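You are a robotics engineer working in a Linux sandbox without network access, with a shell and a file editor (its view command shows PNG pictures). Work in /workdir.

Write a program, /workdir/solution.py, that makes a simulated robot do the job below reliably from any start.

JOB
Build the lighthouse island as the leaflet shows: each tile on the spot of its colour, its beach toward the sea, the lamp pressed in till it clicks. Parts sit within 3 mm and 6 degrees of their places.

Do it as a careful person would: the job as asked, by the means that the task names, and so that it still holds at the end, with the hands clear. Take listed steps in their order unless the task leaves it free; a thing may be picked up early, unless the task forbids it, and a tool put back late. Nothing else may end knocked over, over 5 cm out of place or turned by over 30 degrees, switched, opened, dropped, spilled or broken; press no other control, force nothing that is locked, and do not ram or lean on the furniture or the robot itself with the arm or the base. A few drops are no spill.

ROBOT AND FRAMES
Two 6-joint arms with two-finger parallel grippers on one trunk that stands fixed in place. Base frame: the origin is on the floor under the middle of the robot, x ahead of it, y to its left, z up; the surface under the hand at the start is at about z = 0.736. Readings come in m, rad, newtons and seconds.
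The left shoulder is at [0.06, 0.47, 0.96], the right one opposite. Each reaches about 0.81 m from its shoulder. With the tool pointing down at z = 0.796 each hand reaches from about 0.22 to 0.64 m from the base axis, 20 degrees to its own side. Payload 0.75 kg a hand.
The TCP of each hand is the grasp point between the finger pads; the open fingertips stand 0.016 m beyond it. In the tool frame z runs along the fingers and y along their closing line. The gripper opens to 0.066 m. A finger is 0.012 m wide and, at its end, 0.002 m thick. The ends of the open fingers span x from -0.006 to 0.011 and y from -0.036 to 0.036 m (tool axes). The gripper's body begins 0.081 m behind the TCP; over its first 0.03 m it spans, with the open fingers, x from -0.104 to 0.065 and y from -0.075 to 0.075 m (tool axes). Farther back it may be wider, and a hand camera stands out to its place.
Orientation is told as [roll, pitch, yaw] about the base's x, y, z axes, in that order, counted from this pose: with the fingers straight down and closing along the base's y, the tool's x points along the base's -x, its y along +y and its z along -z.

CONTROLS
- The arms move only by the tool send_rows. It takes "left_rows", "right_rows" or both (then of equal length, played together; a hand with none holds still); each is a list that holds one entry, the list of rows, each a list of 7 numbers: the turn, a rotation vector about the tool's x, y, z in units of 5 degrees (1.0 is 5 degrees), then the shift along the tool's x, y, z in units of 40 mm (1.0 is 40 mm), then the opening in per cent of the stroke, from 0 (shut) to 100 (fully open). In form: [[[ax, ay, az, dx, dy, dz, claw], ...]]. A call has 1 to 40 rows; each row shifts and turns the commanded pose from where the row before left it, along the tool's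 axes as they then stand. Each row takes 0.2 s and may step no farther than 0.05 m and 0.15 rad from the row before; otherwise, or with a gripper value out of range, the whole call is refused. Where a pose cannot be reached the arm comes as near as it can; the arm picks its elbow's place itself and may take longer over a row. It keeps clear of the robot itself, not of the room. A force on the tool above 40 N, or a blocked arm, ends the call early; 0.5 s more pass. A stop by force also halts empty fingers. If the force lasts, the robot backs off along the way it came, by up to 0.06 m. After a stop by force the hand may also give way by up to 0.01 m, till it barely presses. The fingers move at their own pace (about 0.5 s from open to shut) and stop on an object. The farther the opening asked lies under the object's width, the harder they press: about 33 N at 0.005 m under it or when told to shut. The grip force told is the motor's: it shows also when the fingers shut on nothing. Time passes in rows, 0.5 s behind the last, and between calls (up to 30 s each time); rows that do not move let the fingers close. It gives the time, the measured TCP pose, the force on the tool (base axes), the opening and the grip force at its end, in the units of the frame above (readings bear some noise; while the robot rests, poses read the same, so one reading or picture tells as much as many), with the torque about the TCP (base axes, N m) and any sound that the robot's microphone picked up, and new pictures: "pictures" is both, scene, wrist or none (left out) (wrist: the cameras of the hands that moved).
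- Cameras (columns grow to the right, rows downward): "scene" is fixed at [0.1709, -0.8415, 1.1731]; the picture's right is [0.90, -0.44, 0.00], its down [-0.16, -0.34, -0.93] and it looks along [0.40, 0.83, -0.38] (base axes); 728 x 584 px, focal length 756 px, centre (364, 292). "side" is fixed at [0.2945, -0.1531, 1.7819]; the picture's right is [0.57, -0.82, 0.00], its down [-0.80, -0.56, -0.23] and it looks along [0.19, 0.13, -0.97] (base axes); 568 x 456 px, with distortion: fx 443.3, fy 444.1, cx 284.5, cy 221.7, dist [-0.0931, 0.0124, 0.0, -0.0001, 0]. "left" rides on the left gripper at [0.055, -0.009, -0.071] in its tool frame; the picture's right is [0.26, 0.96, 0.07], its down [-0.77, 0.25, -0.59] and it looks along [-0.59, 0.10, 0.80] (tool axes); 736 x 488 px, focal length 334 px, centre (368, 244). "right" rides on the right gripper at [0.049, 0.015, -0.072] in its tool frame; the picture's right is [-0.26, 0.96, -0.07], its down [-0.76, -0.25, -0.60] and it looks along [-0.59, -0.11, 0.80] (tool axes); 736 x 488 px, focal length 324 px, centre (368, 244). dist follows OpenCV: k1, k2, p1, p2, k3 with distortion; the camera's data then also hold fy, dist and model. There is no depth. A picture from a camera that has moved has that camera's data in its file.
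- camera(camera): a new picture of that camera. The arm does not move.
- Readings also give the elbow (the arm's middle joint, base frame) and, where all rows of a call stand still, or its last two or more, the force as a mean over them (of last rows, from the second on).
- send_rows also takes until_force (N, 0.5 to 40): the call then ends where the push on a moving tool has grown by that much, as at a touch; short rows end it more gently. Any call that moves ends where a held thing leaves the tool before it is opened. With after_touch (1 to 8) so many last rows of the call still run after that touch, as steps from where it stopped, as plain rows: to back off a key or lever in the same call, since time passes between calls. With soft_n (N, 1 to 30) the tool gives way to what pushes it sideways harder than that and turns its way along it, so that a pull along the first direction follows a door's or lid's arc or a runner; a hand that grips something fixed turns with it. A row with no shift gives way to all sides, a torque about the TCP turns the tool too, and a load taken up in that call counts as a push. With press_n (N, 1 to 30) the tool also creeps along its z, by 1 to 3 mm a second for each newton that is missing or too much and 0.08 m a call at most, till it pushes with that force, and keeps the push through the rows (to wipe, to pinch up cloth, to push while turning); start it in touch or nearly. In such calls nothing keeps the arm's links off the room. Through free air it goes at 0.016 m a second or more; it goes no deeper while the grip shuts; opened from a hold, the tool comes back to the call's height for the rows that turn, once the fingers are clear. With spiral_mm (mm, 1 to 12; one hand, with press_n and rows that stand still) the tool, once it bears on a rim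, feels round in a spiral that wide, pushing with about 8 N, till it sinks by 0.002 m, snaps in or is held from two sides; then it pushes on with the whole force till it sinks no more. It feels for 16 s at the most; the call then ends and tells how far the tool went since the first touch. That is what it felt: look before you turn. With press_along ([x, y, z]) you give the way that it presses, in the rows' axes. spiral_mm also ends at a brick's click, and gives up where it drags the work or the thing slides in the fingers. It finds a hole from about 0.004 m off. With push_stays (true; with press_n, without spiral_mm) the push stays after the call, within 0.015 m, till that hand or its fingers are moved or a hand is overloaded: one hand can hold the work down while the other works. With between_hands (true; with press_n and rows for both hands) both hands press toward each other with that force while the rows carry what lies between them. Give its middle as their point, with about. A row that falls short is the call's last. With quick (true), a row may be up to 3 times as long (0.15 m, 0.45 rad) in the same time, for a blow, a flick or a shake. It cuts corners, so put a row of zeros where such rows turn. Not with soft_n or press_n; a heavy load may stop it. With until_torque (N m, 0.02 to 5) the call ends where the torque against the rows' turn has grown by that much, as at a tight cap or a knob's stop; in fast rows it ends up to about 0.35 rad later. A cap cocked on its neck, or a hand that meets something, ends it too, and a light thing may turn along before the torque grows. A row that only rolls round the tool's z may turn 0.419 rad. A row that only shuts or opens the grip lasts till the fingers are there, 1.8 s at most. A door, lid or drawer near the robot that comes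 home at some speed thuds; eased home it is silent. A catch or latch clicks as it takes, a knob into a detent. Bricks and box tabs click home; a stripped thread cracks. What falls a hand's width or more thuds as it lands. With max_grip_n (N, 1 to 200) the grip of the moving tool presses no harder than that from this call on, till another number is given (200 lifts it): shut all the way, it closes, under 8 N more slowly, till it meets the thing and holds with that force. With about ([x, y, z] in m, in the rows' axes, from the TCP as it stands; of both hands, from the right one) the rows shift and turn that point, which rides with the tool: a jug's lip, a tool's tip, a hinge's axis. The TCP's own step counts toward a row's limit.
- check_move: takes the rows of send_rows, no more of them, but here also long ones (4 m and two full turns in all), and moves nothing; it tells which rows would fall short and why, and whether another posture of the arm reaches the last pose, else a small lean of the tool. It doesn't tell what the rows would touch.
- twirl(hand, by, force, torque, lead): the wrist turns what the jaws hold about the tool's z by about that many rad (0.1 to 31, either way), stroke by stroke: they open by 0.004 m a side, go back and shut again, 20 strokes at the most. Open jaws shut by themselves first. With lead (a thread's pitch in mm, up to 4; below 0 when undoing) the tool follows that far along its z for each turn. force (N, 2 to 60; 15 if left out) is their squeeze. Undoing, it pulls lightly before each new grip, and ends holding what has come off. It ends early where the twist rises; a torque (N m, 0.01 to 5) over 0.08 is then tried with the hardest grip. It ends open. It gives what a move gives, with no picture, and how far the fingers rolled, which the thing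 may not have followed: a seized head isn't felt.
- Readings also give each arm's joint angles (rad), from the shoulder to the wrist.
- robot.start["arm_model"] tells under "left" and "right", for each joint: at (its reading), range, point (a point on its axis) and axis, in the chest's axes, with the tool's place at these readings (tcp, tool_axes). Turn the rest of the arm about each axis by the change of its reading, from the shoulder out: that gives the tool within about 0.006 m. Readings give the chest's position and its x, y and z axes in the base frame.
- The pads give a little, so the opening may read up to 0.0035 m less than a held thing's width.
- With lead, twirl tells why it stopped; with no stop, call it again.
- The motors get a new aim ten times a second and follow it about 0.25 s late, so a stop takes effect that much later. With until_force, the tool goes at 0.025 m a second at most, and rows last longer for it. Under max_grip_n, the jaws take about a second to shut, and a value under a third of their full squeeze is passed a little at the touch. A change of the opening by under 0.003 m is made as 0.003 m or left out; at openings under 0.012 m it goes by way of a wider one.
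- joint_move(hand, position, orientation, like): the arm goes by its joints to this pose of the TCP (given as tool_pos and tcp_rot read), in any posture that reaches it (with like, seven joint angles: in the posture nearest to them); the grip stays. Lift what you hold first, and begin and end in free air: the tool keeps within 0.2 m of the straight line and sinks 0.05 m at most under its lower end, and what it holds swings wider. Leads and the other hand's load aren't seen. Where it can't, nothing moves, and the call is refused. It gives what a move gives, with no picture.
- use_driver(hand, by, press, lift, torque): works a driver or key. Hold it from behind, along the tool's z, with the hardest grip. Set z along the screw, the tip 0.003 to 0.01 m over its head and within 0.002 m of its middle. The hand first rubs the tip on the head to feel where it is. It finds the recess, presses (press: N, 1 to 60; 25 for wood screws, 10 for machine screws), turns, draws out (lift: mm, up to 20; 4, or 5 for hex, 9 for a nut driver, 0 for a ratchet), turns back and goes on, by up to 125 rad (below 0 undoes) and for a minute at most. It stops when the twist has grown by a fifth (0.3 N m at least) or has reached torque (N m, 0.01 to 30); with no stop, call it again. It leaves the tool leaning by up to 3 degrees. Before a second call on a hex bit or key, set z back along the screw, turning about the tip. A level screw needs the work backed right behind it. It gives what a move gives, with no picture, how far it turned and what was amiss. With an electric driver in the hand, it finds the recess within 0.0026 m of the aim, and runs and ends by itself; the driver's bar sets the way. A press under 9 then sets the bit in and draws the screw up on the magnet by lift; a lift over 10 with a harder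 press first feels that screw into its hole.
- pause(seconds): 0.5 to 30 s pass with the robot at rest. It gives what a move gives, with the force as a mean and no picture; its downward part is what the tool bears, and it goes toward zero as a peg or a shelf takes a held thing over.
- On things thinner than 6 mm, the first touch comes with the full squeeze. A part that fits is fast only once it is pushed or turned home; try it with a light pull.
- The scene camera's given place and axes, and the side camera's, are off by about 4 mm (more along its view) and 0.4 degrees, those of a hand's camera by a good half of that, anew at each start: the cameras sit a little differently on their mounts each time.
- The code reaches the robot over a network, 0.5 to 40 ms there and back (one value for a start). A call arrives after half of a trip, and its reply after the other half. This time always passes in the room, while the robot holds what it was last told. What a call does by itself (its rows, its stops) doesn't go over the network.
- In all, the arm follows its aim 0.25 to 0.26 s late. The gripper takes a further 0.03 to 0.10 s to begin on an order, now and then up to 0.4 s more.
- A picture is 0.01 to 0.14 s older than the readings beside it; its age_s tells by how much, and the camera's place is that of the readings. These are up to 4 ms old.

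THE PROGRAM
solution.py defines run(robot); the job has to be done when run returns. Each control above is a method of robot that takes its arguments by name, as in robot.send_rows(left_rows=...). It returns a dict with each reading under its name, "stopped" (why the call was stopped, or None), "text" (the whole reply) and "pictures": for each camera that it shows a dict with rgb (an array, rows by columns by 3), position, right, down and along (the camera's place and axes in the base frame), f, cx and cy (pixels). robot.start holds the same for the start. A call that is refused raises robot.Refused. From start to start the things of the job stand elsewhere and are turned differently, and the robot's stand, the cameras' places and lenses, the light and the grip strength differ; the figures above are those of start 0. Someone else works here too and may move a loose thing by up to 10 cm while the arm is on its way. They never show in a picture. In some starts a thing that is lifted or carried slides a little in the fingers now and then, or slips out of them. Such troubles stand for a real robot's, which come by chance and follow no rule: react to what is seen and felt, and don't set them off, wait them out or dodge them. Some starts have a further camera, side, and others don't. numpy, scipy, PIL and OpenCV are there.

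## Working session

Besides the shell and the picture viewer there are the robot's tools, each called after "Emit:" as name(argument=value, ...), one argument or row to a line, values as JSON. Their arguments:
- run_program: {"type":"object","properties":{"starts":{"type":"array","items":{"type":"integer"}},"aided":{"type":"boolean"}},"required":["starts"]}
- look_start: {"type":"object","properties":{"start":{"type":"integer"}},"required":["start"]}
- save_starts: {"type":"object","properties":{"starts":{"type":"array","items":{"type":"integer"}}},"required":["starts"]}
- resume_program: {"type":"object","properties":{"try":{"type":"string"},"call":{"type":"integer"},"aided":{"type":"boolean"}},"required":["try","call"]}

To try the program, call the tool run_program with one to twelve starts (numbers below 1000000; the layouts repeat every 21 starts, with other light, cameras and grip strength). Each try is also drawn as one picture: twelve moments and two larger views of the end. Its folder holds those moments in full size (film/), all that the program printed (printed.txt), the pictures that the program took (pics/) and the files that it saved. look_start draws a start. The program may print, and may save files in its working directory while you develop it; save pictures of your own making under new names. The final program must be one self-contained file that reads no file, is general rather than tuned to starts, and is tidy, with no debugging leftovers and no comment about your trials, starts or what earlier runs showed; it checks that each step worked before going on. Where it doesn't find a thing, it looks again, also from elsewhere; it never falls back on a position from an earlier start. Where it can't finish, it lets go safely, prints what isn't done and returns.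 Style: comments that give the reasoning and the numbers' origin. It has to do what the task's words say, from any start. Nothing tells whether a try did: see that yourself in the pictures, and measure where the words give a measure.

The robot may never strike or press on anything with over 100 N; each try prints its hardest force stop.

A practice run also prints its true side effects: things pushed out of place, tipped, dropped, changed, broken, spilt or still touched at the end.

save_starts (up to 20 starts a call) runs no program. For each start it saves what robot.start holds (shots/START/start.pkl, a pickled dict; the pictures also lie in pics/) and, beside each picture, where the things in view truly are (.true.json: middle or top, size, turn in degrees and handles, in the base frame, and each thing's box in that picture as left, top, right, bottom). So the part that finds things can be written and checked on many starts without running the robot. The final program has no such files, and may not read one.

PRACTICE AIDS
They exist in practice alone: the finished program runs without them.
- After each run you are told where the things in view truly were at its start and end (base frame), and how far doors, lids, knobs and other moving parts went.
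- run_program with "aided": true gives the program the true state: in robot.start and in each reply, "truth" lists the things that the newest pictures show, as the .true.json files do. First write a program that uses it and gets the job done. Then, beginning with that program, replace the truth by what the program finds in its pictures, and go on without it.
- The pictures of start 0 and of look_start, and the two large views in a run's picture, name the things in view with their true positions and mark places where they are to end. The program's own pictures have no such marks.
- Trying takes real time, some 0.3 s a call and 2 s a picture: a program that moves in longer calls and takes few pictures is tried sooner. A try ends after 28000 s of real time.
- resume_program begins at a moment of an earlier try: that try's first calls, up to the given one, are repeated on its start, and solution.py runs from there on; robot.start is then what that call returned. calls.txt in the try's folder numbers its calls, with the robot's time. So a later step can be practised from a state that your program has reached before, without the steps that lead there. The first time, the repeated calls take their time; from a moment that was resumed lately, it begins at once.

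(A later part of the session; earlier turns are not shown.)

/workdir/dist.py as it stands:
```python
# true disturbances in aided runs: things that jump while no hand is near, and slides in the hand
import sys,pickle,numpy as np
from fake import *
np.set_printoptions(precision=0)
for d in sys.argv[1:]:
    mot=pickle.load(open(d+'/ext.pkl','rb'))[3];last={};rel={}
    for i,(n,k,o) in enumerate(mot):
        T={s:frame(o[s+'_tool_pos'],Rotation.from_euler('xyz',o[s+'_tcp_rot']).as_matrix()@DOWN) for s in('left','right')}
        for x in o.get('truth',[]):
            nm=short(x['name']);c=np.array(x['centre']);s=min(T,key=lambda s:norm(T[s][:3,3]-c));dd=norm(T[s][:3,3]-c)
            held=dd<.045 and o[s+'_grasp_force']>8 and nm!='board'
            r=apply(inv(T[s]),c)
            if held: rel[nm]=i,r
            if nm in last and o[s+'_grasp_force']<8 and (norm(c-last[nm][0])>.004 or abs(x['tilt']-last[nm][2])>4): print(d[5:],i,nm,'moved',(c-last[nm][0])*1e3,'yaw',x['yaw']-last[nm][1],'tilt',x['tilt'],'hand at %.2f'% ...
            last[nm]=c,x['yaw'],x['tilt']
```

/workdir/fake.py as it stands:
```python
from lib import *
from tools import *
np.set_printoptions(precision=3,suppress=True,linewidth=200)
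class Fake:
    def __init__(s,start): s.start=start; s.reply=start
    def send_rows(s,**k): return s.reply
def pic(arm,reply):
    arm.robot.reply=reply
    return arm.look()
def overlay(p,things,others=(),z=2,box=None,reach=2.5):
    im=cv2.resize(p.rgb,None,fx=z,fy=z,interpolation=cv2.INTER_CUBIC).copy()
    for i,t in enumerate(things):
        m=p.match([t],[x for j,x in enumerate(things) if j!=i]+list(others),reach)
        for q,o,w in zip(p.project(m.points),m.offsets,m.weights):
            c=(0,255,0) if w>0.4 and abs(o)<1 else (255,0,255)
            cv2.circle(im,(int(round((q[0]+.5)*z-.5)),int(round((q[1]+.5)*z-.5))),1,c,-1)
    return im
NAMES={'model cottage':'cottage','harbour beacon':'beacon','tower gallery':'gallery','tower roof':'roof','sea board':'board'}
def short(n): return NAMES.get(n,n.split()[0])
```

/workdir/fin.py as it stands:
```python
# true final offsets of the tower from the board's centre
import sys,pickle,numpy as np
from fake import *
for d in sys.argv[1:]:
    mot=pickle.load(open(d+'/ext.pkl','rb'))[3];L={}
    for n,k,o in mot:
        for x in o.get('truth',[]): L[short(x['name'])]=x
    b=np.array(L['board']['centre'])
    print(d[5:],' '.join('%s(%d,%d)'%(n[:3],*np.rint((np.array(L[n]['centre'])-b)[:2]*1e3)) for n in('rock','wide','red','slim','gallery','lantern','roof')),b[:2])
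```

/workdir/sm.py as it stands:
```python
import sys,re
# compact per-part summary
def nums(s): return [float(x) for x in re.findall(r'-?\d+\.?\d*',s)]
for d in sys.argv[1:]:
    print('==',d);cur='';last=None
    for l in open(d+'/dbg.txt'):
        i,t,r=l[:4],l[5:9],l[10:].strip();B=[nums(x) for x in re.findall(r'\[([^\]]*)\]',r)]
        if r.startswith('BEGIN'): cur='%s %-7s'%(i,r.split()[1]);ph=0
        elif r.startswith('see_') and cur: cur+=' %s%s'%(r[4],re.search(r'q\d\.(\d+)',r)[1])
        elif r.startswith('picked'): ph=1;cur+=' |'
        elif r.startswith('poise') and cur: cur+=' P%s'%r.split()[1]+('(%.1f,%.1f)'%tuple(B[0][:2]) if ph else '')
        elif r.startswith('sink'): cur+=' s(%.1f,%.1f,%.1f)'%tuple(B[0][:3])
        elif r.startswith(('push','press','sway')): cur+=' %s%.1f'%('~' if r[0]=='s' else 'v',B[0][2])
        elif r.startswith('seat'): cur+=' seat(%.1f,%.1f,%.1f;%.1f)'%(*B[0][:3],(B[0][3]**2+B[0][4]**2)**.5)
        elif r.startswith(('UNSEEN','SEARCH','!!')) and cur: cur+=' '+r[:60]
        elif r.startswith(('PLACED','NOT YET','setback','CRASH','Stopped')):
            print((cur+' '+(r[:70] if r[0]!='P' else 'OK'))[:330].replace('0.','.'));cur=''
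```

Emit:
run_program(
  starts=[21,22,23,24,25,26,27,28,32,39],
  aided=true,
)

```text
start 21: the program ran to its end; ended at 1504 s after 593 calls; force stops 0; side effects: none; picture: runs/018_start21/film.png
truly, at the start (base frame, m): sea board middle [0.535, -0.037, 0.745], turned -4.0 degrees; rock tile middle [0.485, 0.155, 0.752], turned 120.0 degrees; harbour tile middle [0.596, 0.237, 0.753], turned 148.0 degrees; field tile middle [0.598, 0.128, 0.759], turned -92.0 degrees; forest tile middle [0.413, 0.317, 0.765], turned -103.0 degrees; crag tile middle [0.401, 0.247, 0.76], turned 112.0 degrees; heath tile middle [0.527, 0.31, 0.759], turned 37.0 degrees; garden tile middle [0.396, 0.159, 0.753], turned -153.0 degrees; model cottage middle [0.509, 0.245, 0.756], turned -59.0 degrees; harbour beacon middle [0.582, 0.327, 0.76], turned 15.0 degrees; wide tower storey middle [0.601, -0.423, 0.767], turned -14.0 degrees; red tower storey middle [0.573, -0.266, 0.766], turned -87.0 degrees; slim tower storey middle [0.55, -0.361, 0.764], turned 68.0 degrees; tower gallery middle [0.506, -0.418, 0.752], turned -99.0 degrees; lantern glass middle [0.491, -0.342, 0.756], turned 32.0 degrees; tower roof middle [0.476, -0.298, 0.758], turned -43.0 degrees
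truly, at the end (base frame, m): sea board middle [0.306, 0.008, 0.745], turned -3.0 degrees; rock tile middle [0.306, 0.008, 0.758], turned -123.0 degrees; harbour tile middle [0.304, -0.045, 0.76], turned -3.0 degrees; field tile middle [0.35, -0.021, 0.766], turned 57.0 degrees; forest tile middle [0.353, 0.031, 0.772], turned 117.0 degrees; crag tile middle [0.309, 0.061, 0.766], turned 177.0 degrees; heath tile middle [0.262, 0.036, 0.766], turned -122.0 degrees; garden tile middle [0.26, -0.016, 0.759], turned -63.0 degrees; model cottage middle [0.263, -0.015, 0.776], turned -63.0 degrees; harbour beacon middle [0.304, -0.041, 0.779], turned -99.0 degrees; wide tower storey middle [0.306, 0.008, 0.786], turned 71.0 degrees; red tower storey middle [0.306, 0.008, 0.827], turned -49.0 degrees; slim tower storey middle [0.305, 0.009, 0.865], turned 85.0 degrees; tower gallery middle [0.443, -0.15, 0.747], turned 151.0 degrees; lantern glass middle [0.437, -0.372, 0.756], turned 30.0 degrees; tower roof middle [0.476, -0.298, 0.758], turned -43.0 degrees
 593 1504 CRASH Traceback (most recent call last):
  File "solution.py", line 1788, in run
    try: _run(t)
         ~~~~^^^
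  File "solution.py", line 1712, in run
    builder.build()
    ~~~~~~~~~~~~~^^
  File "solution.py", line 1758, in g
    r=f(s,*a,**k)
  File "solution.py", line 1705, in bui

start 22: the program ran to its end; ended at 909 s after 442 calls; force stops 0; side effects: none; picture: runs/018_start22/film.png
truly, at the start (base frame, m): sea board middle [0.586, -0.032, 0.748], turned 83.0 degrees; rock tile middle [0.639, 0.178, 0.756], turned -18.0 degrees; harbour tile middle [0.633, 0.28, 0.757], turned -160.0 degrees; field tile middle [0.46, 0.269, 0.763], turned -52.0 degrees; forest tile middle [0.537, 0.18, 0.77], turned -76.0 degrees; crag tile middle [0.515, 0.378, 0.764], turned -122.0 degrees; heath tile middle [0.432, 0.192, 0.763], turned 113.0 degrees; garden tile middle [0.424, 0.365, 0.756], turned 166.0 degrees; model cottage middle [0.517, 0.287, 0.76], turned -37.0 degrees; harbour beacon middle [0.63, 0.356, 0.764], turned 136.0 degrees; wide tower storey middle [0.632, -0.425, 0.771], turned -120.0 degrees; red tower storey middle [0.498, -0.274, 0.77], turned 81.0 degrees; slim tower storey middle [0.639, -0.325, 0.768], turned -58.0 degrees; tower gallery middle [0.552, -0.422, 0.756], turned -140.0 degrees; lantern glass middle [0.541, -0.331, 0.76], turned 159.0 degrees; tower roof middle [0.603, -0.258, 0.762], turned -130.0 degrees
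truly, at the end (base frame, m): sea board middle [0.312, 0.026, 0.748], turned 83.0 degrees; rock tile middle [0.311, 0.026, 0.763], turned 22.0 degrees; harbour tile middle [0.367, 0.019, 0.764], turned 83.0 degrees; field tile middle [0.346, 0.071, 0.771], turned 143.0 degrees; forest tile middle [0.29, 0.078, 0.777], turned -157.0 degrees; crag tile middle [0.256, 0.033, 0.771], turned -97.0 degrees; heath tile middle [0.278, -0.019, 0.771], turned -35.0 degrees; garden tile middle [0.334, -0.026, 0.763], turned 23.0 degrees; model cottage middle [0.332, -0.022, 0.781], turned 23.0 degrees; harbour beacon middle [0.363, 0.019, 0.785], turned 117.0 degrees; wide tower storey middle [0.311, 0.026, 0.792], turned 41.0 degrees; red tower storey middle [0.311, 0.026, 0.836], turned 86.0 degrees; slim tower storey middle [0.311, 0.026, 0.876], turned 66.0 degrees; tower gallery middle [0.311, 0.026, 0.902], turned 26.0 degrees; lantern glass middle [0.311, 0.026, 0.922], turned 104.0 degrees; tower roof middle [0.312, 0.026, 0.949], turned -142.0 degrees
 442  909 The island is built.

start 23: the program ran to its end; ended at 1259 s after 686 calls; force stops 0; side effects: none; picture: runs/018_start23/film.png
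truly, at the start (base frame, m): sea board middle [0.538, -0.034, 0.753], turned -107.0 degrees; rock tile middle [0.454, 0.195, 0.761], turned 95.0 degrees; harbour tile middle [0.572, 0.387, 0.763], turned -31.0 degrees; field tile middle [0.638, 0.178, 0.769], turned 99.0 degrees; forest tile middle [0.568, 0.173, 0.776], turned -17.0 degrees; crag tile middle [0.465, 0.396, 0.77], turned -33.0 degrees; heath tile middle [0.477, 0.298, 0.769], turned -134.0 degrees; garden tile middle [0.682, 0.268, 0.762], turned -4.0 degrees; model cottage middle [0.549, 0.279, 0.765], turned -75.0 degrees; harbour beacon middle [0.647, 0.367, 0.77], turned -112.0 degrees; wide tower storey middle [0.566, -0.269, 0.777], turned -116.0 degrees; red tower storey middle [0.583, -0.36, 0.775], turned 84.0 degrees; slim tower storey middle [0.499, -0.248, 0.773], turned -36.0 degrees; tower gallery middle [0.508, -0.438, 0.76], turned 73.0 degrees; lantern glass middle [0.49, -0.369, 0.765], turned 40.0 degrees; tower roof middle [0.575, -0.424, 0.767], turned -35.0 degrees
truly, at the end (base frame, m): sea board middle [0.337, 0.018, 0.753], turned -109.0 degrees; rock tile middle [0.337, 0.018, 0.768], turned 11.0 degrees; harbour tile middle [0.28, 0.038, 0.77], turned -109.0 degrees; field tile middle [0.292, -0.022, 0.777], turned -49.0 degrees; forest tile middle [0.35, -0.041, 0.784], turned 11.0 degrees; crag tile middle [0.395, -0.002, 0.777], turned 71.0 degrees; heath tile middle [0.383, 0.058, 0.777], turned 131.0 degrees; garden tile middle [0.326, 0.078, 0.769], turned -169.0 degrees; model cottage middle [0.327, 0.073, 0.788], turned 11.0 degrees; harbour beacon middle [0.284, 0.037, 0.792], turned -115.0 degrees; wide tower storey middle [0.337, 0.019, 0.8], turned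 -81.0 degrees; red tower storey middle [0.337, 0.019, 0.847], turned 149.0 degrees; slim tower storey middle [0.337, 0.019, 0.89], turned -126.0 degrees; tower gallery middle [0.337, 0.019, 0.918], turned 160.0 degrees; lantern glass middle [0.337, 0.019, 0.939], turned 150.0 degrees; tower roof middle [0.338, 0.019, 0.968], turned 74.0 degrees
 686 1259 The island is built.

start 24: the program ran to its end; ended at 937 s after 455 calls; force stops 0; side effects: none; picture: runs/018_start24/film.png
truly, at the start (base frame, m): sea board middle [0.55, -0.002, 0.74], turned -173.0 degrees; rock tile middle [0.546, 0.254, 0.747], turned 69.0 degrees; harbour tile middle [0.631, 0.222, 0.749], turned 32.0 degrees; field tile middle [0.488, 0.217, 0.755], turned -51.0 degrees; forest tile middle [0.522, 0.416, 0.761], turned 96.0 degrees; crag tile middle [0.635, 0.339, 0.755], turned -125.0 degrees; heath tile middle [0.443, 0.337, 0.755], turned 100.0 degrees; garden tile middle [0.437, 0.408, 0.748], turned 42.0 degrees; model cottage middle [0.563, 0.31, 0.752], turned 3.0 degrees; harbour beacon middle [0.629, 0.388, 0.755], turned 42.0 degrees; wide tower storey middle [0.679, -0.175, 0.762], turned 27.0 degrees; red tower storey middle [0.552, -0.175, 0.761], turned 125.0 degrees; slim tower storey middle [0.683, -0.28, 0.759], turned 111.0 degrees; tower gallery middle [0.58, -0.392, 0.747], turned 75.0 degrees; lantern glass middle [0.548, -0.288, 0.751], turned 39.0 degrees; tower roof middle [0.682, -0.352, 0.753], turned 64.0 degrees
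truly, at the end (base frame, m): sea board middle [0.331, 0.025, 0.74], turned -171.0 degrees; rock tile middle [0.331, 0.025, 0.754], turned 8.0 degrees; harbour tile middle [0.322, 0.079, 0.756], turned -171.0 degrees; field tile middle [0.279, 0.045, 0.762], turned -111.0 degrees; forest tile middle [0.288, -0.009, 0.768], turned -52.0 degrees; crag tile middle [0.339, -0.03, 0.762], turned 9.0 degrees; heath tile middle [0.382, 0.005, 0.762], turned 69.0 degrees; garden tile middle [0.374, 0.059, 0.755], turned 129.0 degrees; model cottage middle [0.371, 0.057, 0.772], turned -51.0 degrees; harbour beacon middle [0.323, 0.075, 0.776], turned 84.0 degrees; wide tower storey middle [0.33, 0.025, 0.783], turned 5.0 degrees; red tower storey middle [0.33, 0.025, 0.826], turned 152.0 degrees; slim tower storey middle [0.33, 0.026, 0.865], turned -171.0 degrees; tower gallery middle [0.33, 0.025, 0.89], turned -133.0 degrees; lantern glass middle [0.33, 0.025, 0.91], turned 29.0 degrees; tower roof middle [0.33, 0.024, 0.936], turned 115.0 degrees
 455  937 The island is built.

start 25: the program ran to its end; ended at 1097 s after 550 calls; force stops 0; side effects: none; picture: runs/018_start25/film.png
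truly, at the start (base frame, m): sea board middle [0.47, 0.045, 0.743], turned -174.0 degrees; rock tile middle [0.615, 0.257, 0.751], turned 96.0 degrees; harbour tile middle [0.508, 0.417, 0.753], turned 133.0 degrees; field tile middle [0.598, 0.345, 0.759], turned 124.0 degrees; forest tile middle [0.514, 0.234, 0.766], turned 143.0 degrees; crag tile middle [0.399, 0.318, 0.759], turned -154.0 degrees; heath tile middle [0.406, 0.409, 0.759], turned -141.0 degrees; garden tile middle [0.434, 0.252, 0.752], turned 3.0 degrees; model cottage middle [0.508, 0.363, 0.755], turned 19.0 degrees; harbour beacon middle [0.594, 0.433, 0.759], turned 167.0 degrees; wide tower storey middle [0.626, -0.171, 0.767], turned -85.0 degrees; red tower storey middle [0.536, -0.18, 0.765], turned 135.0 degrees; slim tower storey middle [0.657, -0.233, 0.763], turned 49.0 degrees; tower gallery middle [0.549, -0.339, 0.75], turned 52.0 degrees; lantern glass middle [0.529, -0.266, 0.755], turned -23.0 degrees; tower roof middle [0.646, -0.346, 0.756], turned 93.0 degrees
truly, at the end (base frame, m): sea board middle [0.317, 0.033, 0.743], turned -173.0 degrees; rock tile middle [0.317, 0.033, 0.758], turned 127.0 degrees; harbour tile middle [0.31, 0.09, 0.76], turned -173.0 degrees; field tile middle [0.264, 0.055, 0.766], turned -113.0 degrees; forest tile middle [0.271, -0.003, 0.773], turned -53.0 degrees; crag tile middle [0.324, -0.025, 0.767], turned 8.0 degrees; heath tile middle [0.37, 0.01, 0.766], turned 65.0 degrees; garden tile middle [0.364, 0.067, 0.759], turned 127.0 degrees; model cottage middle [0.361, 0.065, 0.777], turned 127.0 degrees; harbour beacon middle [0.311, 0.086, 0.781], turned 145.0 degrees; wide tower storey middle [0.317, 0.033, 0.789], turned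 -85.0 degrees; red tower storey middle [0.317, 0.032, 0.833], turned 179.0 degrees; slim tower storey middle [0.318, 0.032, 0.875], turned 29.0 degrees; tower gallery middle [0.318, 0.033, 0.901], turned -160.0 degrees; lantern glass middle [0.318, 0.032, 0.921], turned -90.0 degrees; tower roof middle [0.318, 0.032, 0.949], turned -176.0 degrees
 550 1097 The island is built.

start 26: the program ran to its end; ended at 1005 s after 501 calls; force stops 0; side effects: none; picture: runs/018_start26/film.png
truly, at the start (base frame, m): sea board middle [0.557, -0.021, 0.743], turned -86.0 degrees; rock tile middle [0.626, 0.199, 0.75], turned -114.0 degrees; harbour tile middle [0.443, 0.235, 0.752], turned 133.0 degrees; field tile middle [0.414, 0.32, 0.758], turned -37.0 degrees; forest tile middle [0.482, 0.368, 0.764], turned -117.0 degrees; crag tile middle [0.531, 0.191, 0.758], turned 77.0 degrees; heath tile middle [0.61, 0.285, 0.758], turned -117.0 degrees; garden tile middle [0.445, 0.167, 0.751], turned -107.0 degrees; model cottage middle [0.524, 0.257, 0.754], turned 110.0 degrees; harbour beacon middle [0.568, 0.347, 0.758], turned 160.0 degrees; wide tower storey middle [0.676, -0.39, 0.766], turned -105.0 degrees; red tower storey middle [0.625, -0.24, 0.764], turned 0.0 degrees; slim tower storey middle [0.619, -0.323, 0.762], turned -120.0 degrees; tower gallery middle [0.585, -0.418, 0.75], turned -86.0 degrees; lantern glass middle [0.536, -0.326, 0.754], turned 60.0 degrees; tower roof middle [0.527, -0.252, 0.756], turned 5.0 degrees
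truly, at the end (base frame, m): sea board middle [0.306, -0.034, 0.743], turned -84.0 degrees; rock tile middle [0.306, -0.034, 0.757], turned 156.0 degrees; harbour tile middle [0.251, -0.04, 0.759], turned -84.0 degrees; field tile middle [0.283, -0.085, 0.765], turned -24.0 degrees; forest tile middle [0.339, -0.079, 0.771], turned 35.0 degrees; crag tile middle [0.363, -0.028, 0.765], turned 96.0 degrees; heath tile middle [0.33, 0.017, 0.765], turned 156.0 degrees; garden tile middle [0.274, 0.012, 0.758], turned -145.0 degrees; model cottage middle [0.276, 0.009, 0.775], turned -145.0 degrees; harbour beacon middle [0.254, -0.039, 0.779], turned 7.0 degrees; wide tower storey middle [0.307, -0.033, 0.786], turned 19.0 degrees; red tower storey middle [0.307, -0.033, 0.83], turned 117.0 degrees; slim tower storey middle [0.306, -0.033, 0.87], turned -53.0 degrees; tower gallery middle [0.306, -0.033, 0.895], turned 82.0 degrees; lantern glass middle [0.306, -0.033, 0.915], turned -14.0 degrees; tower roof middle [0.306, -0.034, 0.941], turned 15.0 degrees
 501 1005 The island is built.

start 27: the program ran to its end; ended at 876 s after 429 calls; force stops 0; side effects: none; picture: runs/018_start27/film.png
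truly, at the start (base frame, m): sea board middle [0.554, 0.004, 0.751], turned -3.0 degrees; rock tile middle [0.475, 0.363, 0.758], turned 150.0 degrees; harbour tile middle [0.451, 0.262, 0.76], turned -104.0 degrees; field tile middle [0.565, 0.363, 0.766], turned 47.0 degrees; forest tile middle [0.627, 0.194, 0.772], turned 170.0 degrees; crag tile middle [0.617, 0.284, 0.766], turned -13.0 degrees; heath tile middle [0.458, 0.192, 0.766], turned 179.0 degrees; garden tile middle [0.553, 0.208, 0.759], turned -32.0 degrees; model cottage middle [0.541, 0.262, 0.762], turned 102.0 degrees; harbour beacon middle [0.628, 0.341, 0.766], turned -85.0 degrees; wide tower storey middle [0.62, -0.419, 0.774], turned -147.0 degrees; red tower storey middle [0.582, -0.257, 0.772], turned 175.0 degrees; slim tower storey middle [0.592, -0.35, 0.77], turned 153.0 degrees; tower gallery middle [0.547, -0.434, 0.758], turned 115.0 degrees; lantern glass middle [0.515, -0.323, 0.763], turned -129.0 degrees; tower roof middle [0.483, -0.269, 0.764], turned -144.0 degrees
truly, at the end (base frame, m): sea board middle [0.303, 0.031, 0.751], turned -3.0 degrees; rock tile middle [0.303, 0.032, 0.765], turned -63.0 degrees; harbour tile middle [0.3, -0.023, 0.767], turned -3.0 degrees; field tile middle [0.349, 0.002, 0.772], turned 57.0 degrees; forest tile middle [0.352, 0.056, 0.779], turned 117.0 degrees; crag tile middle [0.305, 0.086, 0.773], turned 177.0 degrees; heath tile middle [0.256, 0.06, 0.772], turned -123.0 degrees; garden tile middle [0.254, 0.006, 0.766], turned -62.0 degrees; model cottage middle [0.257, 0.008, 0.783], turned 118.0 degrees; harbour beacon middle [0.3, -0.02, 0.787], turned 163.0 degrees; wide tower storey middle [0.303, 0.032, 0.794], turned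 -59.0 degrees; red tower storey middle [0.304, 0.032, 0.837], turned -136.0 degrees; slim tower storey middle [0.304, 0.032, 0.876], turned -128.0 degrees; tower gallery middle [0.304, 0.032, 0.901], turned -129.0 degrees; lantern glass middle [0.304, 0.032, 0.92], turned -62.0 degrees; tower roof middle [0.304, 0.032, 0.946], turned -26.0 degrees
 429  876 The island is built.

start 28: the program ran to its end; ended at 1020 s after 495 calls; force stops 0; side effects: none; picture: runs/018_start28/film.png
truly, at the start (base frame, m): sea board middle [0.505, -0.048, 0.749], turned -91.0 degrees; rock tile middle [0.387, 0.324, 0.756], turned 95.0 degrees; harbour tile middle [0.572, 0.148, 0.758], turned -51.0 degrees; field tile middle [0.581, 0.266, 0.764], turned -172.0 degrees; forest tile middle [0.475, 0.347, 0.771], turned 13.0 degrees; crag tile middle [0.496, 0.13, 0.765], turned -131.0 degrees; heath tile middle [0.391, 0.143, 0.764], turned 41.0 degrees; garden tile middle [0.41, 0.217, 0.757], turned 32.0 degrees; model cottage middle [0.499, 0.221, 0.761], turned 53.0 degrees; harbour beacon middle [0.574, 0.316, 0.765], turned -54.0 degrees; wide tower storey middle [0.592, -0.456, 0.772], turned -101.0 degrees; red tower storey middle [0.644, -0.31, 0.771], turned -76.0 degrees; slim tower storey middle [0.61, -0.374, 0.769], turned 101.0 degrees; tower gallery middle [0.538, -0.401, 0.756], turned -132.0 degrees; lantern glass middle [0.547, -0.348, 0.761], turned 33.0 degrees; tower roof middle [0.551, -0.291, 0.762], turned 49.0 degrees
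truly, at the end (base frame, m): sea board middle [0.31, -0.033, 0.749], turned -89.0 degrees; rock tile middle [0.31, -0.033, 0.763], turned -29.0 degrees; harbour tile middle [0.251, -0.034, 0.765], turned -89.0 degrees; field tile middle [0.281, -0.085, 0.772], turned -29.0 degrees; forest tile middle [0.34, -0.084, 0.778], turned 31.0 degrees; crag tile middle [0.369, -0.032, 0.772], turned 91.0 degrees; heath tile middle [0.338, 0.018, 0.772], turned 151.0 degrees; garden tile middle [0.28, 0.017, 0.764], turned -149.0 degrees; model cottage middle [0.282, 0.014, 0.783], turned 31.0 degrees; harbour beacon middle [0.255, -0.034, 0.787], turned 175.0 degrees; wide tower storey middle [0.31, -0.033, 0.794], turned 95.0 degrees; red tower storey middle [0.309, -0.033, 0.84], turned 11.0 degrees; slim tower storey middle [0.31, -0.033, 0.882], turned 161.0 degrees; tower gallery middle [0.31, -0.033, 0.909], turned 60.0 degrees; lantern glass middle [0.31, -0.034, 0.929], turned -49.0 degrees; tower roof middle [0.311, -0.034, 0.957], turned 55.0 degrees
 495 1020 The island is built.

start 32: the program ran to its end; ended at 997 s after 506 calls; force stops 0; side effects: none; picture: runs/018_start32/film.png
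truly, at the start (base frame, m): sea board middle [0.523, -0.05, 0.753], turned -75.0 degrees; rock tile middle [0.438, 0.142, 0.76], turned -70.0 degrees; harbour tile middle [0.558, 0.13, 0.762], turned 56.0 degrees; field tile middle [0.546, 0.308, 0.767], turned 150.0 degrees; forest tile middle [0.448, 0.294, 0.774], turned 116.0 degrees; crag tile middle [0.445, 0.216, 0.768], turned -83.0 degrees; heath tile middle [0.64, 0.139, 0.767], turned -45.0 degrees; garden tile middle [0.612, 0.22, 0.761], turned -111.0 degrees; model cottage middle [0.528, 0.254, 0.764], turned -154.0 degrees; harbour beacon middle [0.617, 0.302, 0.768], turned 31.0 degrees; wide tower storey middle [0.562, -0.227, 0.775], turned 41.0 degrees; red tower storey middle [0.647, -0.369, 0.774], turned 44.0 degrees; slim tower storey middle [0.518, -0.257, 0.772], turned -32.0 degrees; tower gallery middle [0.556, -0.42, 0.76], turned -31.0 degrees; lantern glass middle [0.535, -0.299, 0.764], turned -127.0 degrees; tower roof middle [0.604, -0.317, 0.766], turned 116.0 degrees
truly, at the end (base frame, m): sea board middle [0.329, -0.037, 0.753], turned -77.0 degrees; rock tile middle [0.328, -0.037, 0.767], turned -17.0 degrees; harbour tile middle [0.276, -0.049, 0.768], turned -77.0 degrees; field tile middle [0.313, -0.089, 0.774], turned -17.0 degrees; forest tile middle [0.366, -0.077, 0.78], turned 43.0 degrees; crag tile middle [0.382, -0.025, 0.775], turned 103.0 degrees; heath tile middle [0.344, 0.015, 0.774], turned 163.0 degrees; garden tile middle [0.292, 0.003, 0.767], turned -137.0 degrees; model cottage middle [0.295, 0.0, 0.784], turned -137.0 degrees; harbour beacon middle [0.279, -0.048, 0.788], turned -65.0 degrees; wide tower storey middle [0.329, -0.037, 0.795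], turned 103.0 degrees; red tower storey middle [0.329, -0.036, 0.837], turned -150.0 degrees; slim tower storey middle [0.329, -0.036, 0.876], turned -21.0 degrees; tower gallery middle [0.329, -0.036, 0.901], turned 162.0 degrees; lantern glass middle [0.329, -0.036, 0.92], turned -46.0 degrees; tower roof middle [0.328, -0.036, 0.945], turned 59.0 degrees
 506  997 The island is built.

start 39: the program ran to its end; ended at 910 s after 443 calls; force stops 0; side effects: none; picture: runs/018_start39/film.png
truly, at the start (base frame, m): sea board middle [0.5, -0.04, 0.751], turned -95.0 degrees; rock tile middle [0.44, 0.35, 0.759], turned 158.0 degrees; harbour tile middle [0.438, 0.149, 0.76], turned -122.0 degrees; field tile middle [0.59, 0.241, 0.767], turned 57.0 degrees; forest tile middle [0.607, 0.153, 0.773], turned -75.0 degrees; crag tile middle [0.413, 0.276, 0.767], turned 160.0 degrees; heath tile middle [0.517, 0.133, 0.767], turned 105.0 degrees; garden tile middle [0.509, 0.323, 0.759], turned -173.0 degrees; model cottage middle [0.502, 0.232, 0.763], turned 101.0 degrees; harbour beacon middle [0.613, 0.308, 0.767], turned 89.0 degrees; wide tower storey middle [0.609, -0.461, 0.774], turned 66.0 degrees; red tower storey middle [0.595, -0.276, 0.773], turned -129.0 degrees; slim tower storey middle [0.578, -0.366, 0.771], turned -121.0 degrees; tower gallery middle [0.536, -0.471, 0.758], turned 27.0 degrees; lantern glass middle [0.517, -0.355, 0.763], turned -130.0 degrees; tower roof middle [0.513, -0.283, 0.764], turned 47.0 degrees
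truly, at the end (base frame, m): sea board middle [0.309, -0.005, 0.751], turned -94.0 degrees; rock tile middle [0.309, -0.004, 0.766], turned -34.0 degrees; harbour tile middle [0.252, -0.001, 0.768], turned -94.0 degrees; field tile middle [0.277, -0.052, 0.774], turned -35.0 degrees; forest tile middle [0.334, -0.056, 0.78], turned 26.0 degrees; crag tile middle [0.366, -0.009, 0.774], turned 86.0 degrees; heath tile middle [0.341, 0.043, 0.774], turned 146.0 degrees; garden tile middle [0.284, 0.047, 0.767], turned -154.0 degrees; model cottage middle [0.287, 0.043, 0.784], turned 25.0 degrees; harbour beacon middle [0.255, -0.001, 0.789], turned 85.0 degrees; wide tower storey middle [0.309, -0.004, 0.796], turned -104.0 degrees; red tower storey middle [0.31, -0.004, 0.84], turned -100.0 degrees; slim tower storey middle [0.31, -0.005, 0.881], turned -58.0 degrees; tower gallery middle [0.31, -0.005, 0.908], turned 119.0 degrees; lantern glass middle [0.31, -0.004, 0.928], turned -26.0 degrees; tower roof middle [0.309, -0.005, 0.955], turned 131.0 degrees
 443  910 The island is built.
```

```bash
cd /workdir && export OMP_NUM_THREADS=1; cp -r src src_v5; python fin.py runs/018_*; python dist.py runs/018_* | cut -c1-200; awk '/BEGIN gallery/{f=1} f' runs/018_start21/dbg.txt | grep -v like | sed -e 's/lead \[[^]]*\]//' -e 's/  */ /g' | cut -c1-120 | head -60
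```

```text
018_start21 roc(0,0) wid(0,0) red(0,0) sli(-1,1) gal(137,-158) lan(131,-380) roo(170,-306) [0.306 0.008]
018_start22 roc(-1,0) wid(-1,0) red(-1,0) sli(-1,0) gal(-1,0) lan(-1,0) roo(0,0) [0.312 0.026]
018_start23 roc(0,0) wid(0,1) red(0,1) sli(0,1) gal(0,1) lan(0,1) roo(1,1) [0.337 0.018]
018_start24 roc(0,0) wid(-1,0) red(-1,0) sli(-1,1) gal(-1,0) lan(-1,0) roo(-1,-1) [0.331 0.025]
018_start25 roc(0,0) wid(0,0) red(0,-1) sli(1,-1) gal(1,0) lan(1,-1) roo(1,-1) [0.317 0.033]
018_start26 roc(0,0) wid(1,1) red(1,1) sli(0,1) gal(0,1) lan(0,1) roo(0,0) [ 0.306 -0.034]
018_start27 roc(0,1) wid(0,1) red(1,1) sli(1,1) gal(1,1) lan(1,1) roo(1,1) [0.303 0.031]
018_start28 roc(0,0) wid(0,0) red(-1,0) sli(0,0) gal(0,0) lan(0,-1) roo(1,-1) [ 0.31  -0.033]
018_start32 roc(-1,0) wid(0,0) red(0,1) sli(0,1) gal(0,1) lan(0,1) roo(-1,1) [ 0.329 -0.037]
018_start39 roc(0,1) wid(0,1) red(1,1) sli(1,0) gal(1,0) lan(1,1) roo(0,0) [ 0.309 -0.005]
018_start23 296 crag moved [ 15. -66.   0.] yaw -3.0 tilt 0 hand at 0.08
018_start23 351 field moved [-5.  0.  0.] yaw -1.0 tilt 0 hand at 0.01
018_start25 77 rock moved [-1. -4.  0.] yaw 0.0 tilt 0 hand at 0.02
018_start28 85 rock moved [ 1. -4.  0.] yaw -1.0 tilt 0 hand at 0.02
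018_start32 100 crag moved [30. -1.  0.] yaw 1.0 tilt 0 hand at 0.10
 369 767 BEGIN gallery
 372 780 see_part gallery q0.77 n487 [ 0.1 0.2 0.9 0. -0.1 -0.7]
 374 783 see_part gallery q0.71 n550 [-0.3 -0.2 0.1 0.1 -0.1 0.4]
 375 784 poise 1 [ 0.7 -0.9 -2.4 0.3 0.5] -> [ 1.2 -0.1 0.8 0.6 0.2]
 376 786 shut 45.2
 376 786 picked cost 0.06 w46.8 tilt25 [-0.1 0.2 -1.1 -0.1 0.1 0.6]
 380 800 see_held gallery q0.68 n564 [ 0.2 0. 0.2 0.1 -0.2 -0.2]
 380 800 see_island board q0.66 n536 [ 0.2 -0.4 0.2 -0.6 -0.4 0. ]
 381 803 poise 0 [ 0.4 -0.3 4.1 0. 0.2] -> [ 0.4 -0.3 4.1 0. 0.2]
 382 804 sink 7.1 [ 0.1 -0.8 -3.9 0. 0.9] F [-7.8 0.5 -0.5] w45.2
 384 807 press 4.0 [-0.7 -1. -8.6 0. 0.2] F [-7.4 0.2 4.7] w45.2
 386 809 off_axis [-1.8 1.2 0. ]
 389 812 poise 3 [ 0. -2.2 -0. -0. 0. ] -> [-0.2 -0.4 0.1 0.1 0.3]
 393 818 see_island board q0.69 n279 [ 0.1 0.5 -0.7 -0.1 -0.3 -0.1]
 393 818 see_part gallery q0.77 n504 [-0.3 0.1 -0. 0.6 -0.2 0.5]
 393 818 seat gallery True [ -0.2 0.2 1.2 -0. -0.1 170.5]
 393 818 PLACED gallery
 393 818 BEGIN lamp
 396 827 see_part lamp q0.53 n66 [ 0.3 -0.3 0. 0. -0. -0.2]
 398 830 see_part lamp q0.25 n94 [ 0.1 0.1 -0. -0. 0. 0.1]
 398 830 poise 0 [-0.8 0. 0.6 0.1 0.3] -> [-0.8 0. 0.6 0.1 0.3]
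 399 832 shut 10.9
 399 832 picked cost 0.47 w12.2 tilt5 [-1.1 -0. -0.6 -0. 0.3 0.1]
 402 841 see_held lamp q0.41 n82 [ 0.1 -0.1 -0. 0.1 -0.1 -0. ]
 402 841 see_island board q0.64 n1216 [-0.4 -0.5 -0.2 -0.2 -0.3 0.2]
 403 843 poise 0 [ 0.1 -0.5 2.4 0. 0.1] -> [ 0.1 -0.5 2.4 0. 0.1]
 404 845 sink 5.4 [ 0.1 -0.7 -0.7 0. 0.3] F [-10.2 -0.2 1.9] w10.9
 405 846 sway 4.0 [ 0.1 -0.7 -0.9 0. 0.3] F [-3.7 -0.1 5.2] w10.9
 406 847 sway 4.0 [ 0.1 -0.7 -1. 0. 0.4] F [-4.8 -0.4 5.2] w10.9
 407 849 sway 4.0 [-0.4 -1.5 -1.1 -0. 0.4] F [-4.2 -0.4 5. ] w10.9
 408 850 sway 4.0 [-0. 2.9 -1.1 0.3 0.5] F [-9.2 1.1 5.4] w10.9
 409 851 sway 4.0 [-0.3 -5.8 -1.4 -0.2 0.7] F [-0.9 -1.1 8.3] w10.9
 410 853 sway 4.0 [-0. 1.4 -2. 0.1 0.5] F [3.7 0.6 7.7] w10.9
 411 854 sway 4.0 [-0. 0.8 -2. 0.2 0.5] F [-8.8 -0.2 4.1] w10.9
 412 855 sway 4.0 [-0. -1.4 -2.4 -0. 0.5] F [ 0.6 -1.4 8.9] w10.9
 414 858 see_held lamp q0.25 n82 [-0. -0.2 -0. -0.6 0.2 0. ]
 414 858 see_island board q0.42 n1238 [ 0.1 -0.1 -0.9 -0.4 -0.2 -0.1]
 414 858 setback: the board is not where it was
 418 868 see_held lamp q0.46 n82 [ 0.3 -0.2 0.2 -0.4 -0.5 -0. ]
 419 870 !! {'heard': 'snap'}
 420 872 press 4.0 [ -73.6 209.7 -148.1 -60.5 1.4] F [-7.7 0.9 12.4] w10.9
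 433 907 see_island board q0.49 n1531 [ 0.2 0.5 -0.6 0.1 -0.3 -0. ]
 433 907 see_island board q0.39 n1138 [-0.2 -0.2 -0.5 0.1 -0.1 0.1]
 433 907 see_island board q0.54 n1847 [ 0.2 -0.5 -0.7 -0.3 -0.2 0. ]
 433 907 see_island board q0.43 n1650 [-0.2 0.2 -0.5 -0. -0.1 0.1]
 433 907 BEGIN lamp
 433 907 PLACED lamp
 433 907 BEGIN lantern
 436 946 see_part lantern q0.53 n429 [ 0. -0. 1.1 0. -0.2 0.3]
 438 950 see_part lantern q0.53 n678 [ 0. -0.1 -0. -0. -0.2 -0.2]
 438 950 poise 0 [ 0.2 -0.6 -0.1 -0.4 0.2] -> [ 0.2 -0.6 -0.1 -0.4 0.2]
 439 952 shut 27.9
 439 952 picked cost 0.07 w29.0 tilt25 [-0.1 -0.3 1.8 -0.1 -0.1 -0.2]
 442 962 see_held lantern q0.51 n686 [-0.2 -0.1 -0.3 -0.1 0.2 -0.6]
 442 962 see_island board q0.21 n631 [-0.1 0.2 -0. 0.1 0.4 -0.1]
 442 962 setback: the board is not where it was
 446 971 see_held lantern q0.54 n685 [ 0. -0.1 0. -0. 0.1 -0.1]
 448 975 press 4.0 [53.4 28.4 -1.7 1.8 0.3] F [ 1.7 -0.5 7.3] w27.9
 460 1007 see_island board q0.47 n1439 [-0.1 0.5 -0.8 0. -0.3 -0.1]
 460 1007 see_island board q0.41 n1025 [-0.3 -0.5 -0.3 -0.1 -0. 0. ]
```

```bash
cd /workdir; export OMP_NUM_THREADS=1; python sm.py runs/018_* | grep -E "^==| lamp " | cut -c1-230 | grep -A1 "^==" | grep -v "^--"; python sm.py runs/018_start23 runs/018_start25 | cut -c1-330
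```

```text
== runs/018_start21
 393 lamp    p53 p25 P0 | h41 i64 P0(.1,-.5) s(.1,-.7,-.7) ~-.9 ~-1.0 ~-1.1 ~-1.1 ~-1.4 ~-2.0 ~-2.0 ~-2.4 h25 i42 setback: the board is not where it was
== runs/018_start22
 359 lamp    p74 p53 P1 | h38 i67 P5(1.9,-1.6) s(-.3,-.2,-1.0) ~-2.7 v-3.3 v-4.5 v-5.4 !! {'heard': 'snap'} v-6.9 OK
== runs/018_start23
 594 lamp    p55 p38 P4 | h38 i69 P8(.9,-5.0) s(-.2,.7,.2) ~-4.0 v-6.4 v-6.8 v-7.1 !! {'heard': 'snap'} v-7.9 OK
== runs/018_start24
 362 lamp    p80 p48 P0 | h32 i60 P6(.9,-1.1) s(-.3,-.9,-.4) ~-1.3 ~-1.3 ~-2.3 ~-2.3 ~-2.6 ~-3.2 v-3.4 !! {'heard': 'snap'} v-5.9 OK
== runs/018_start25
 471 lamp    p79 p46 P4 | h35 i66 P6(.5,-1.5) s(.8,-.3,-4.1) v-6.0 v-6.3 !! {'heard': 'snap'} v-7.3 OK
== runs/018_start26
 423 lamp    p71 p53 P0 | h33 i66 P4(.1,-.7) s(.2,.3,-4.0) v-5.9 v-6.4 v-6.4 v-6.4 !! {'heard': 'snap'} v-7.3 OK
== runs/018_start27
 364 lamp    p70 p50 P0 | h44 i73 P1(-.7,.3) s(.1,.7,-3.2) v-6.4 v-6.5 v-6.6 v-6.6 !! {'heard': 'snap'} v-7.7 OK
== runs/018_start28
 414 lamp    p68 p43 P0 | h37 i66 P1(.4,.6) s(.0,.1,-1.2) ~-2.0 ~-2.1 ~-2.5 ~-2.5 ~-2.8 v-2.6 v-3.8 v-4.7 v-5.7 !! {'heard': 'snap'} v-7.5 OK
== runs/018_start32
 430 lamp    p71 p64 P0 | h46 i66 P1(1.4,-1.1) s(-1.0,-.1,-.8) ~-1.8 ~-1.8 ~-1.9 ~-2.1 ~-2.1 ~-2.7 v-2.8 v-4.7 !! {'heard': 'snap'} v-6.8 OK
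== runs/018_start39
 379 lamp    p74 p56 P0 | h43 i60 P3(.2,2.1) s(.3,.7,-4.9) v-5.2 v-5.4 !! {'heard': 'snap'} v-6.4 OK
== runs/018_start23
  71 rock    p72 p74 P0 | h57 i67 P4(1.6,.4) s(-.1,.1,-2.4) ~-6.2 v-6.4 i72 p63 seat(-.0,.4,1.6;.6) OK
  94 heath   p63 p61 P2 | h56 i54 P0(-.4,-.1) s(-1.7,-.5,-.9) ~-.9 ~-1.0 ~-1.3 ~-4.9 v-7.1 i60 p56 seat(-.4,.5,.7;.5) OK
 117 harbour p69 p74 P3 | !! {'stopped': 'stopped in row 5 (left hand): the held thing setback: the left arm stopped: stopped in row 5 (left hand): the held 
 141 harbour p66 p66 P3 | h74 i63 P1(-.1,-3.5) s(.1,-3.4,.2) ~.1 ~.1 ~.1 ~-.2 ~-.2 ~-.1 ~-.3 ~-.2 h70 i61 P4(-1.8,-5.3) s(-.4,-.8,-.2) ~-.2 ~-.2 ~-.2 ~-.2 ~-.1 ~-.2 ~-.3 ~-.3 h79 i65 P7(-1.7,-3.6) s(.2,-1.9,.0) ~.1 ~.0 ~.0 ~.0 ~-.1 ~-.7 ~-.7 ~-.7 h74 i67 P2(-1.1,-.2) s(-1.0,-1.1,.5) ~-.6 ~-1.2 
 215 forest  p63 p65 P8 | h45 i53 P4(-1.4,-2.6) s(-1.3,-.7,-.3) ~-1.0 ~-1.2 ~-1.2 ~-1.2 ~-1.4 ~-1.3 ~-1.6 ~-1.9 h48 i58 P8(-.8,.7) s(-.1,-.8,-.3) ~-6.2 v-6.4 i60 p55 seat(.1,-.3,.1;.7) OK
 265 garden  p46 p47 P0 | h47 i53 P8(-2.1,-2.4) s(-1.6,-.4,-3.1) v-7.1 i61 p70 seat(.8,.4,.1;1.4) OK
 291 crag    p39 p02 UNSEEN P1 setback: the fingers did not close on the crag tile
 303 crag    p03 UNSEEN SEARCH ['crag'] p57 p46 P2 | h51 i50 P8(-1.9,-4.4) s(-.7,.8,-3.9) v-5.7 i51 p66 seat(-.5,-.2,1.1;.1) OK
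 342 field   p67 p54 P7 | h46 i50 P8(-2.8,-3.7) s(-1.5,-3.0,.4) ~.4 ~.4 ~.4 ~.3 ~.3 ~.5 ~.3 ~-.2 h54 i52 P8(-4.0,-1.8) s(1.2,-1.1,-1.3) ~-5.7 v-6.2 i60 p78 seat(.4,-.0,.6;.9) OK
 396 beacon  p86 p58 P1 | h51 i65 P8(-1.2,-.2) s(.9,-1.8,-2.7) v-15.3 i51 p62 seat(-2.0,1.4,-1.9;1.4) OK
 423 cottage p69 p53 P1 | h51 i56 P3(.9,1.0) s(-.4,-.2,-3.4) v-12.7 i51 p83 seat(-2.0,-.2,-1.2;1.1) OK
 444 wide    p50 p53 P6 | h55 i48 P8(2.6,-5.9) s(-.6,-1.6,-6.7) v-8.6 i48 p55 seat(-.4,-1.2,.6;.7) OK
 476 red     p73 p61 P8 | h59 i55 P5(-.4,-4.1) s(-.1,-2.4,-1.8) ~-2.3 ~-9.2 v-1.1 i54 p70 seat(-.1,1.8,.3;.5) OK
 509 slim    p50 p49 P7 | h53 i60 P6(.4,-1.9) s(-2.5,-2.4,-4.0) v-9.4 i56 p60 seat(-.0,1.1,1.6;.4) OK
 539 gallery p74 p72 P5 | h68 i60 P8(.5,-2.2) s(-1.5,-2.8,.3) ~.2 ~.2 ~.2 ~.3 ~.3 ~.2 ~.3 ~.1 h70 i60 P7(.2,-1.1) s(-.1,-1.8,-1.7) ~-6.0 v-1.1 P3(-.9,-2.8) i72 p74 seat(-.3,-.1,.7;.6) OK
 594 lamp    p55 p38 P4 | h38 i69 P8(.9,-5.0) s(-.2,.7,.2) ~-4.0 v-6.4 v-6.8 v-7.1 !! {'heard': 'snap'} v-7.9 OK
 625 lantern p54 p47 P5 | h47 i71 P7(1.0,-2.0) s(-.6,-1.8,-1.7) ~-6.3 v-7.2 P3(.9,-2.8) i68 p43 seat(-.5,.3,.7;.4) OK
 660 roof    p81 p68 P1 | h48 i59 P2(1.2,1.5) s(.1,-1.2,-2.1) ~-4.5 v-7.9 v-7.9 P1(2.2,-1.4) i58 p71 seat(-.6,-.5,.9;.1) OK
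== runs/018_start25
  71 rock    p74 p76 P3 | h59 i66 P7(.5,-.8) s(-1.5,.2,-.6) ~-4.1 v-6.4 i71 p69 seat(-.9,-.9,1.9;.7) OK
  99 forest  p68 p65 P1 | h62 i61 P8(.5,.4) s(-.0,-.3,-2.2) ~-2.4 ~-5.0 v-6.2 i66 p59 seat(.4,-.2,.4;.4) OK
 127 field   p63 p67 P1 | h46 i55 P2(-1.1,.1) s(-.1,.1,-1.7) ~-3.8 v-6.5 i55 p64 seat(.0,.5,.8;.3) OK
 149 garden  p64 p61 P0 | h56 i64 P0(-.2,.0) s(-.7,.0,-3.2) v-6.1 i67 p66 seat(-.3,.1,.4;.1) OK
 168 crag    p59 p55 P1 | !! {'stopped': 'stopped in row 4 (left hand): the held thing setback: the left arm stopped: stopped in row 4 (left hand): the held 
 191 crag    p59 p59 P3 | !! {'stopped': 'stopped in row 6 (left hand): the held thing setback: the left arm stopped: stopped in row 6 (left hand): the held 
 214 crag    p60 p59 P1 | h47 i55 P5(.0,-1.6) s(-.1,-.6,-3.8) v-6.3 i59 p66 seat(.4,.1,.6;.5) OK
 238 heath   p73 p68 P1 | h58 i52 P8(.4,-1.9) s(.5,-.6,-1.8) ~-1.9 ~-2.0 ~-2.0 ~-5.1 v-6.5 i53 p66 seat(.0,.6,.8;.3) OK
 269 harbour p84 p82 P1 | h74 i56 P4(.4,-2.0) s(-.2,-1.6,-1.2) ~-1.8 ~-2.2 ~-2.2 ~-3.9 v-6.8 i57 p66 seat(-.2,-.0,.3;.1) OK
 295 beacon  p62 p50 P1 | h59 i60 P1(-.9,-1.0) s(-.7,-.9,-3.3) v-12.6 i59 p81 seat(-.6,-.1,-.1;.2) OK
 314 cottage p71 p59 P0 | h53 i63 P8(-1.1,-3.5) s(-2.0,-1.5,-1.1) ~-1.5 ~-1.9 ~-1.9 ~-2.0 ~-2.1 ~-2.2 ~-2.2 ~-2.4 h68 i60 P4(-1.6,-3.7) s(-.1,-.1,-2.6) ~-2.9 v-12.0 i60 p58 seat(-.3,.1,-.2;.9) OK
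 357 wide    p53 p54 P8 | h68 i54 P7(.8,-4.7) s(.2,-1.9,-1.6) ~-6.9 v-9.3 i51 p71 seat(.8,1.6,.4;.2) OK
 391 red     p73 p74 P5 | h57 i54 P2(-2.0,-1.2) s(.2,-1.1,-1.8) ~-6.4 v-9.0 i59 p63 seat(-.2,.8,.7;.5) OK
 416 slim    p44 p54 P1 | h52 i68 P8(-1.2,.5) s(-1.3,-.7,-4.2) v-8.4 v-8.4 i65 p59 seat(-.7,.9,1.6;.1) OK
 443 gallery p72 p67 P1 | h69 i65 P6(.5,1.0) s(1.4,-.4,-5.7) v-9.6 P1(1.6,.5) i71 p75 seat(-.3,-.4,1.6;.8) OK
 471 lamp    p79 p46 P4 | h35 i66 P6(.5,-1.5) s(.8,-.3,-4.1) v-6.0 v-6.3 !! {'heard': 'snap'} v-7.3 OK
 498 lantern p61 p59 P2 | h57 i70 P0(-.4,-.3) s(-.9,-.4,-2.9) v-7.1 v-7.2 i64 p54 seat(.2,.0,.8;.6) OK
 520 roof    p80 p70 P4 | h50 i60 P6(-.0,-1.2) s(.1,.1,-3.1) v-7.7 i62 p74 seat(.3,-.7,.5;.7) OK
```

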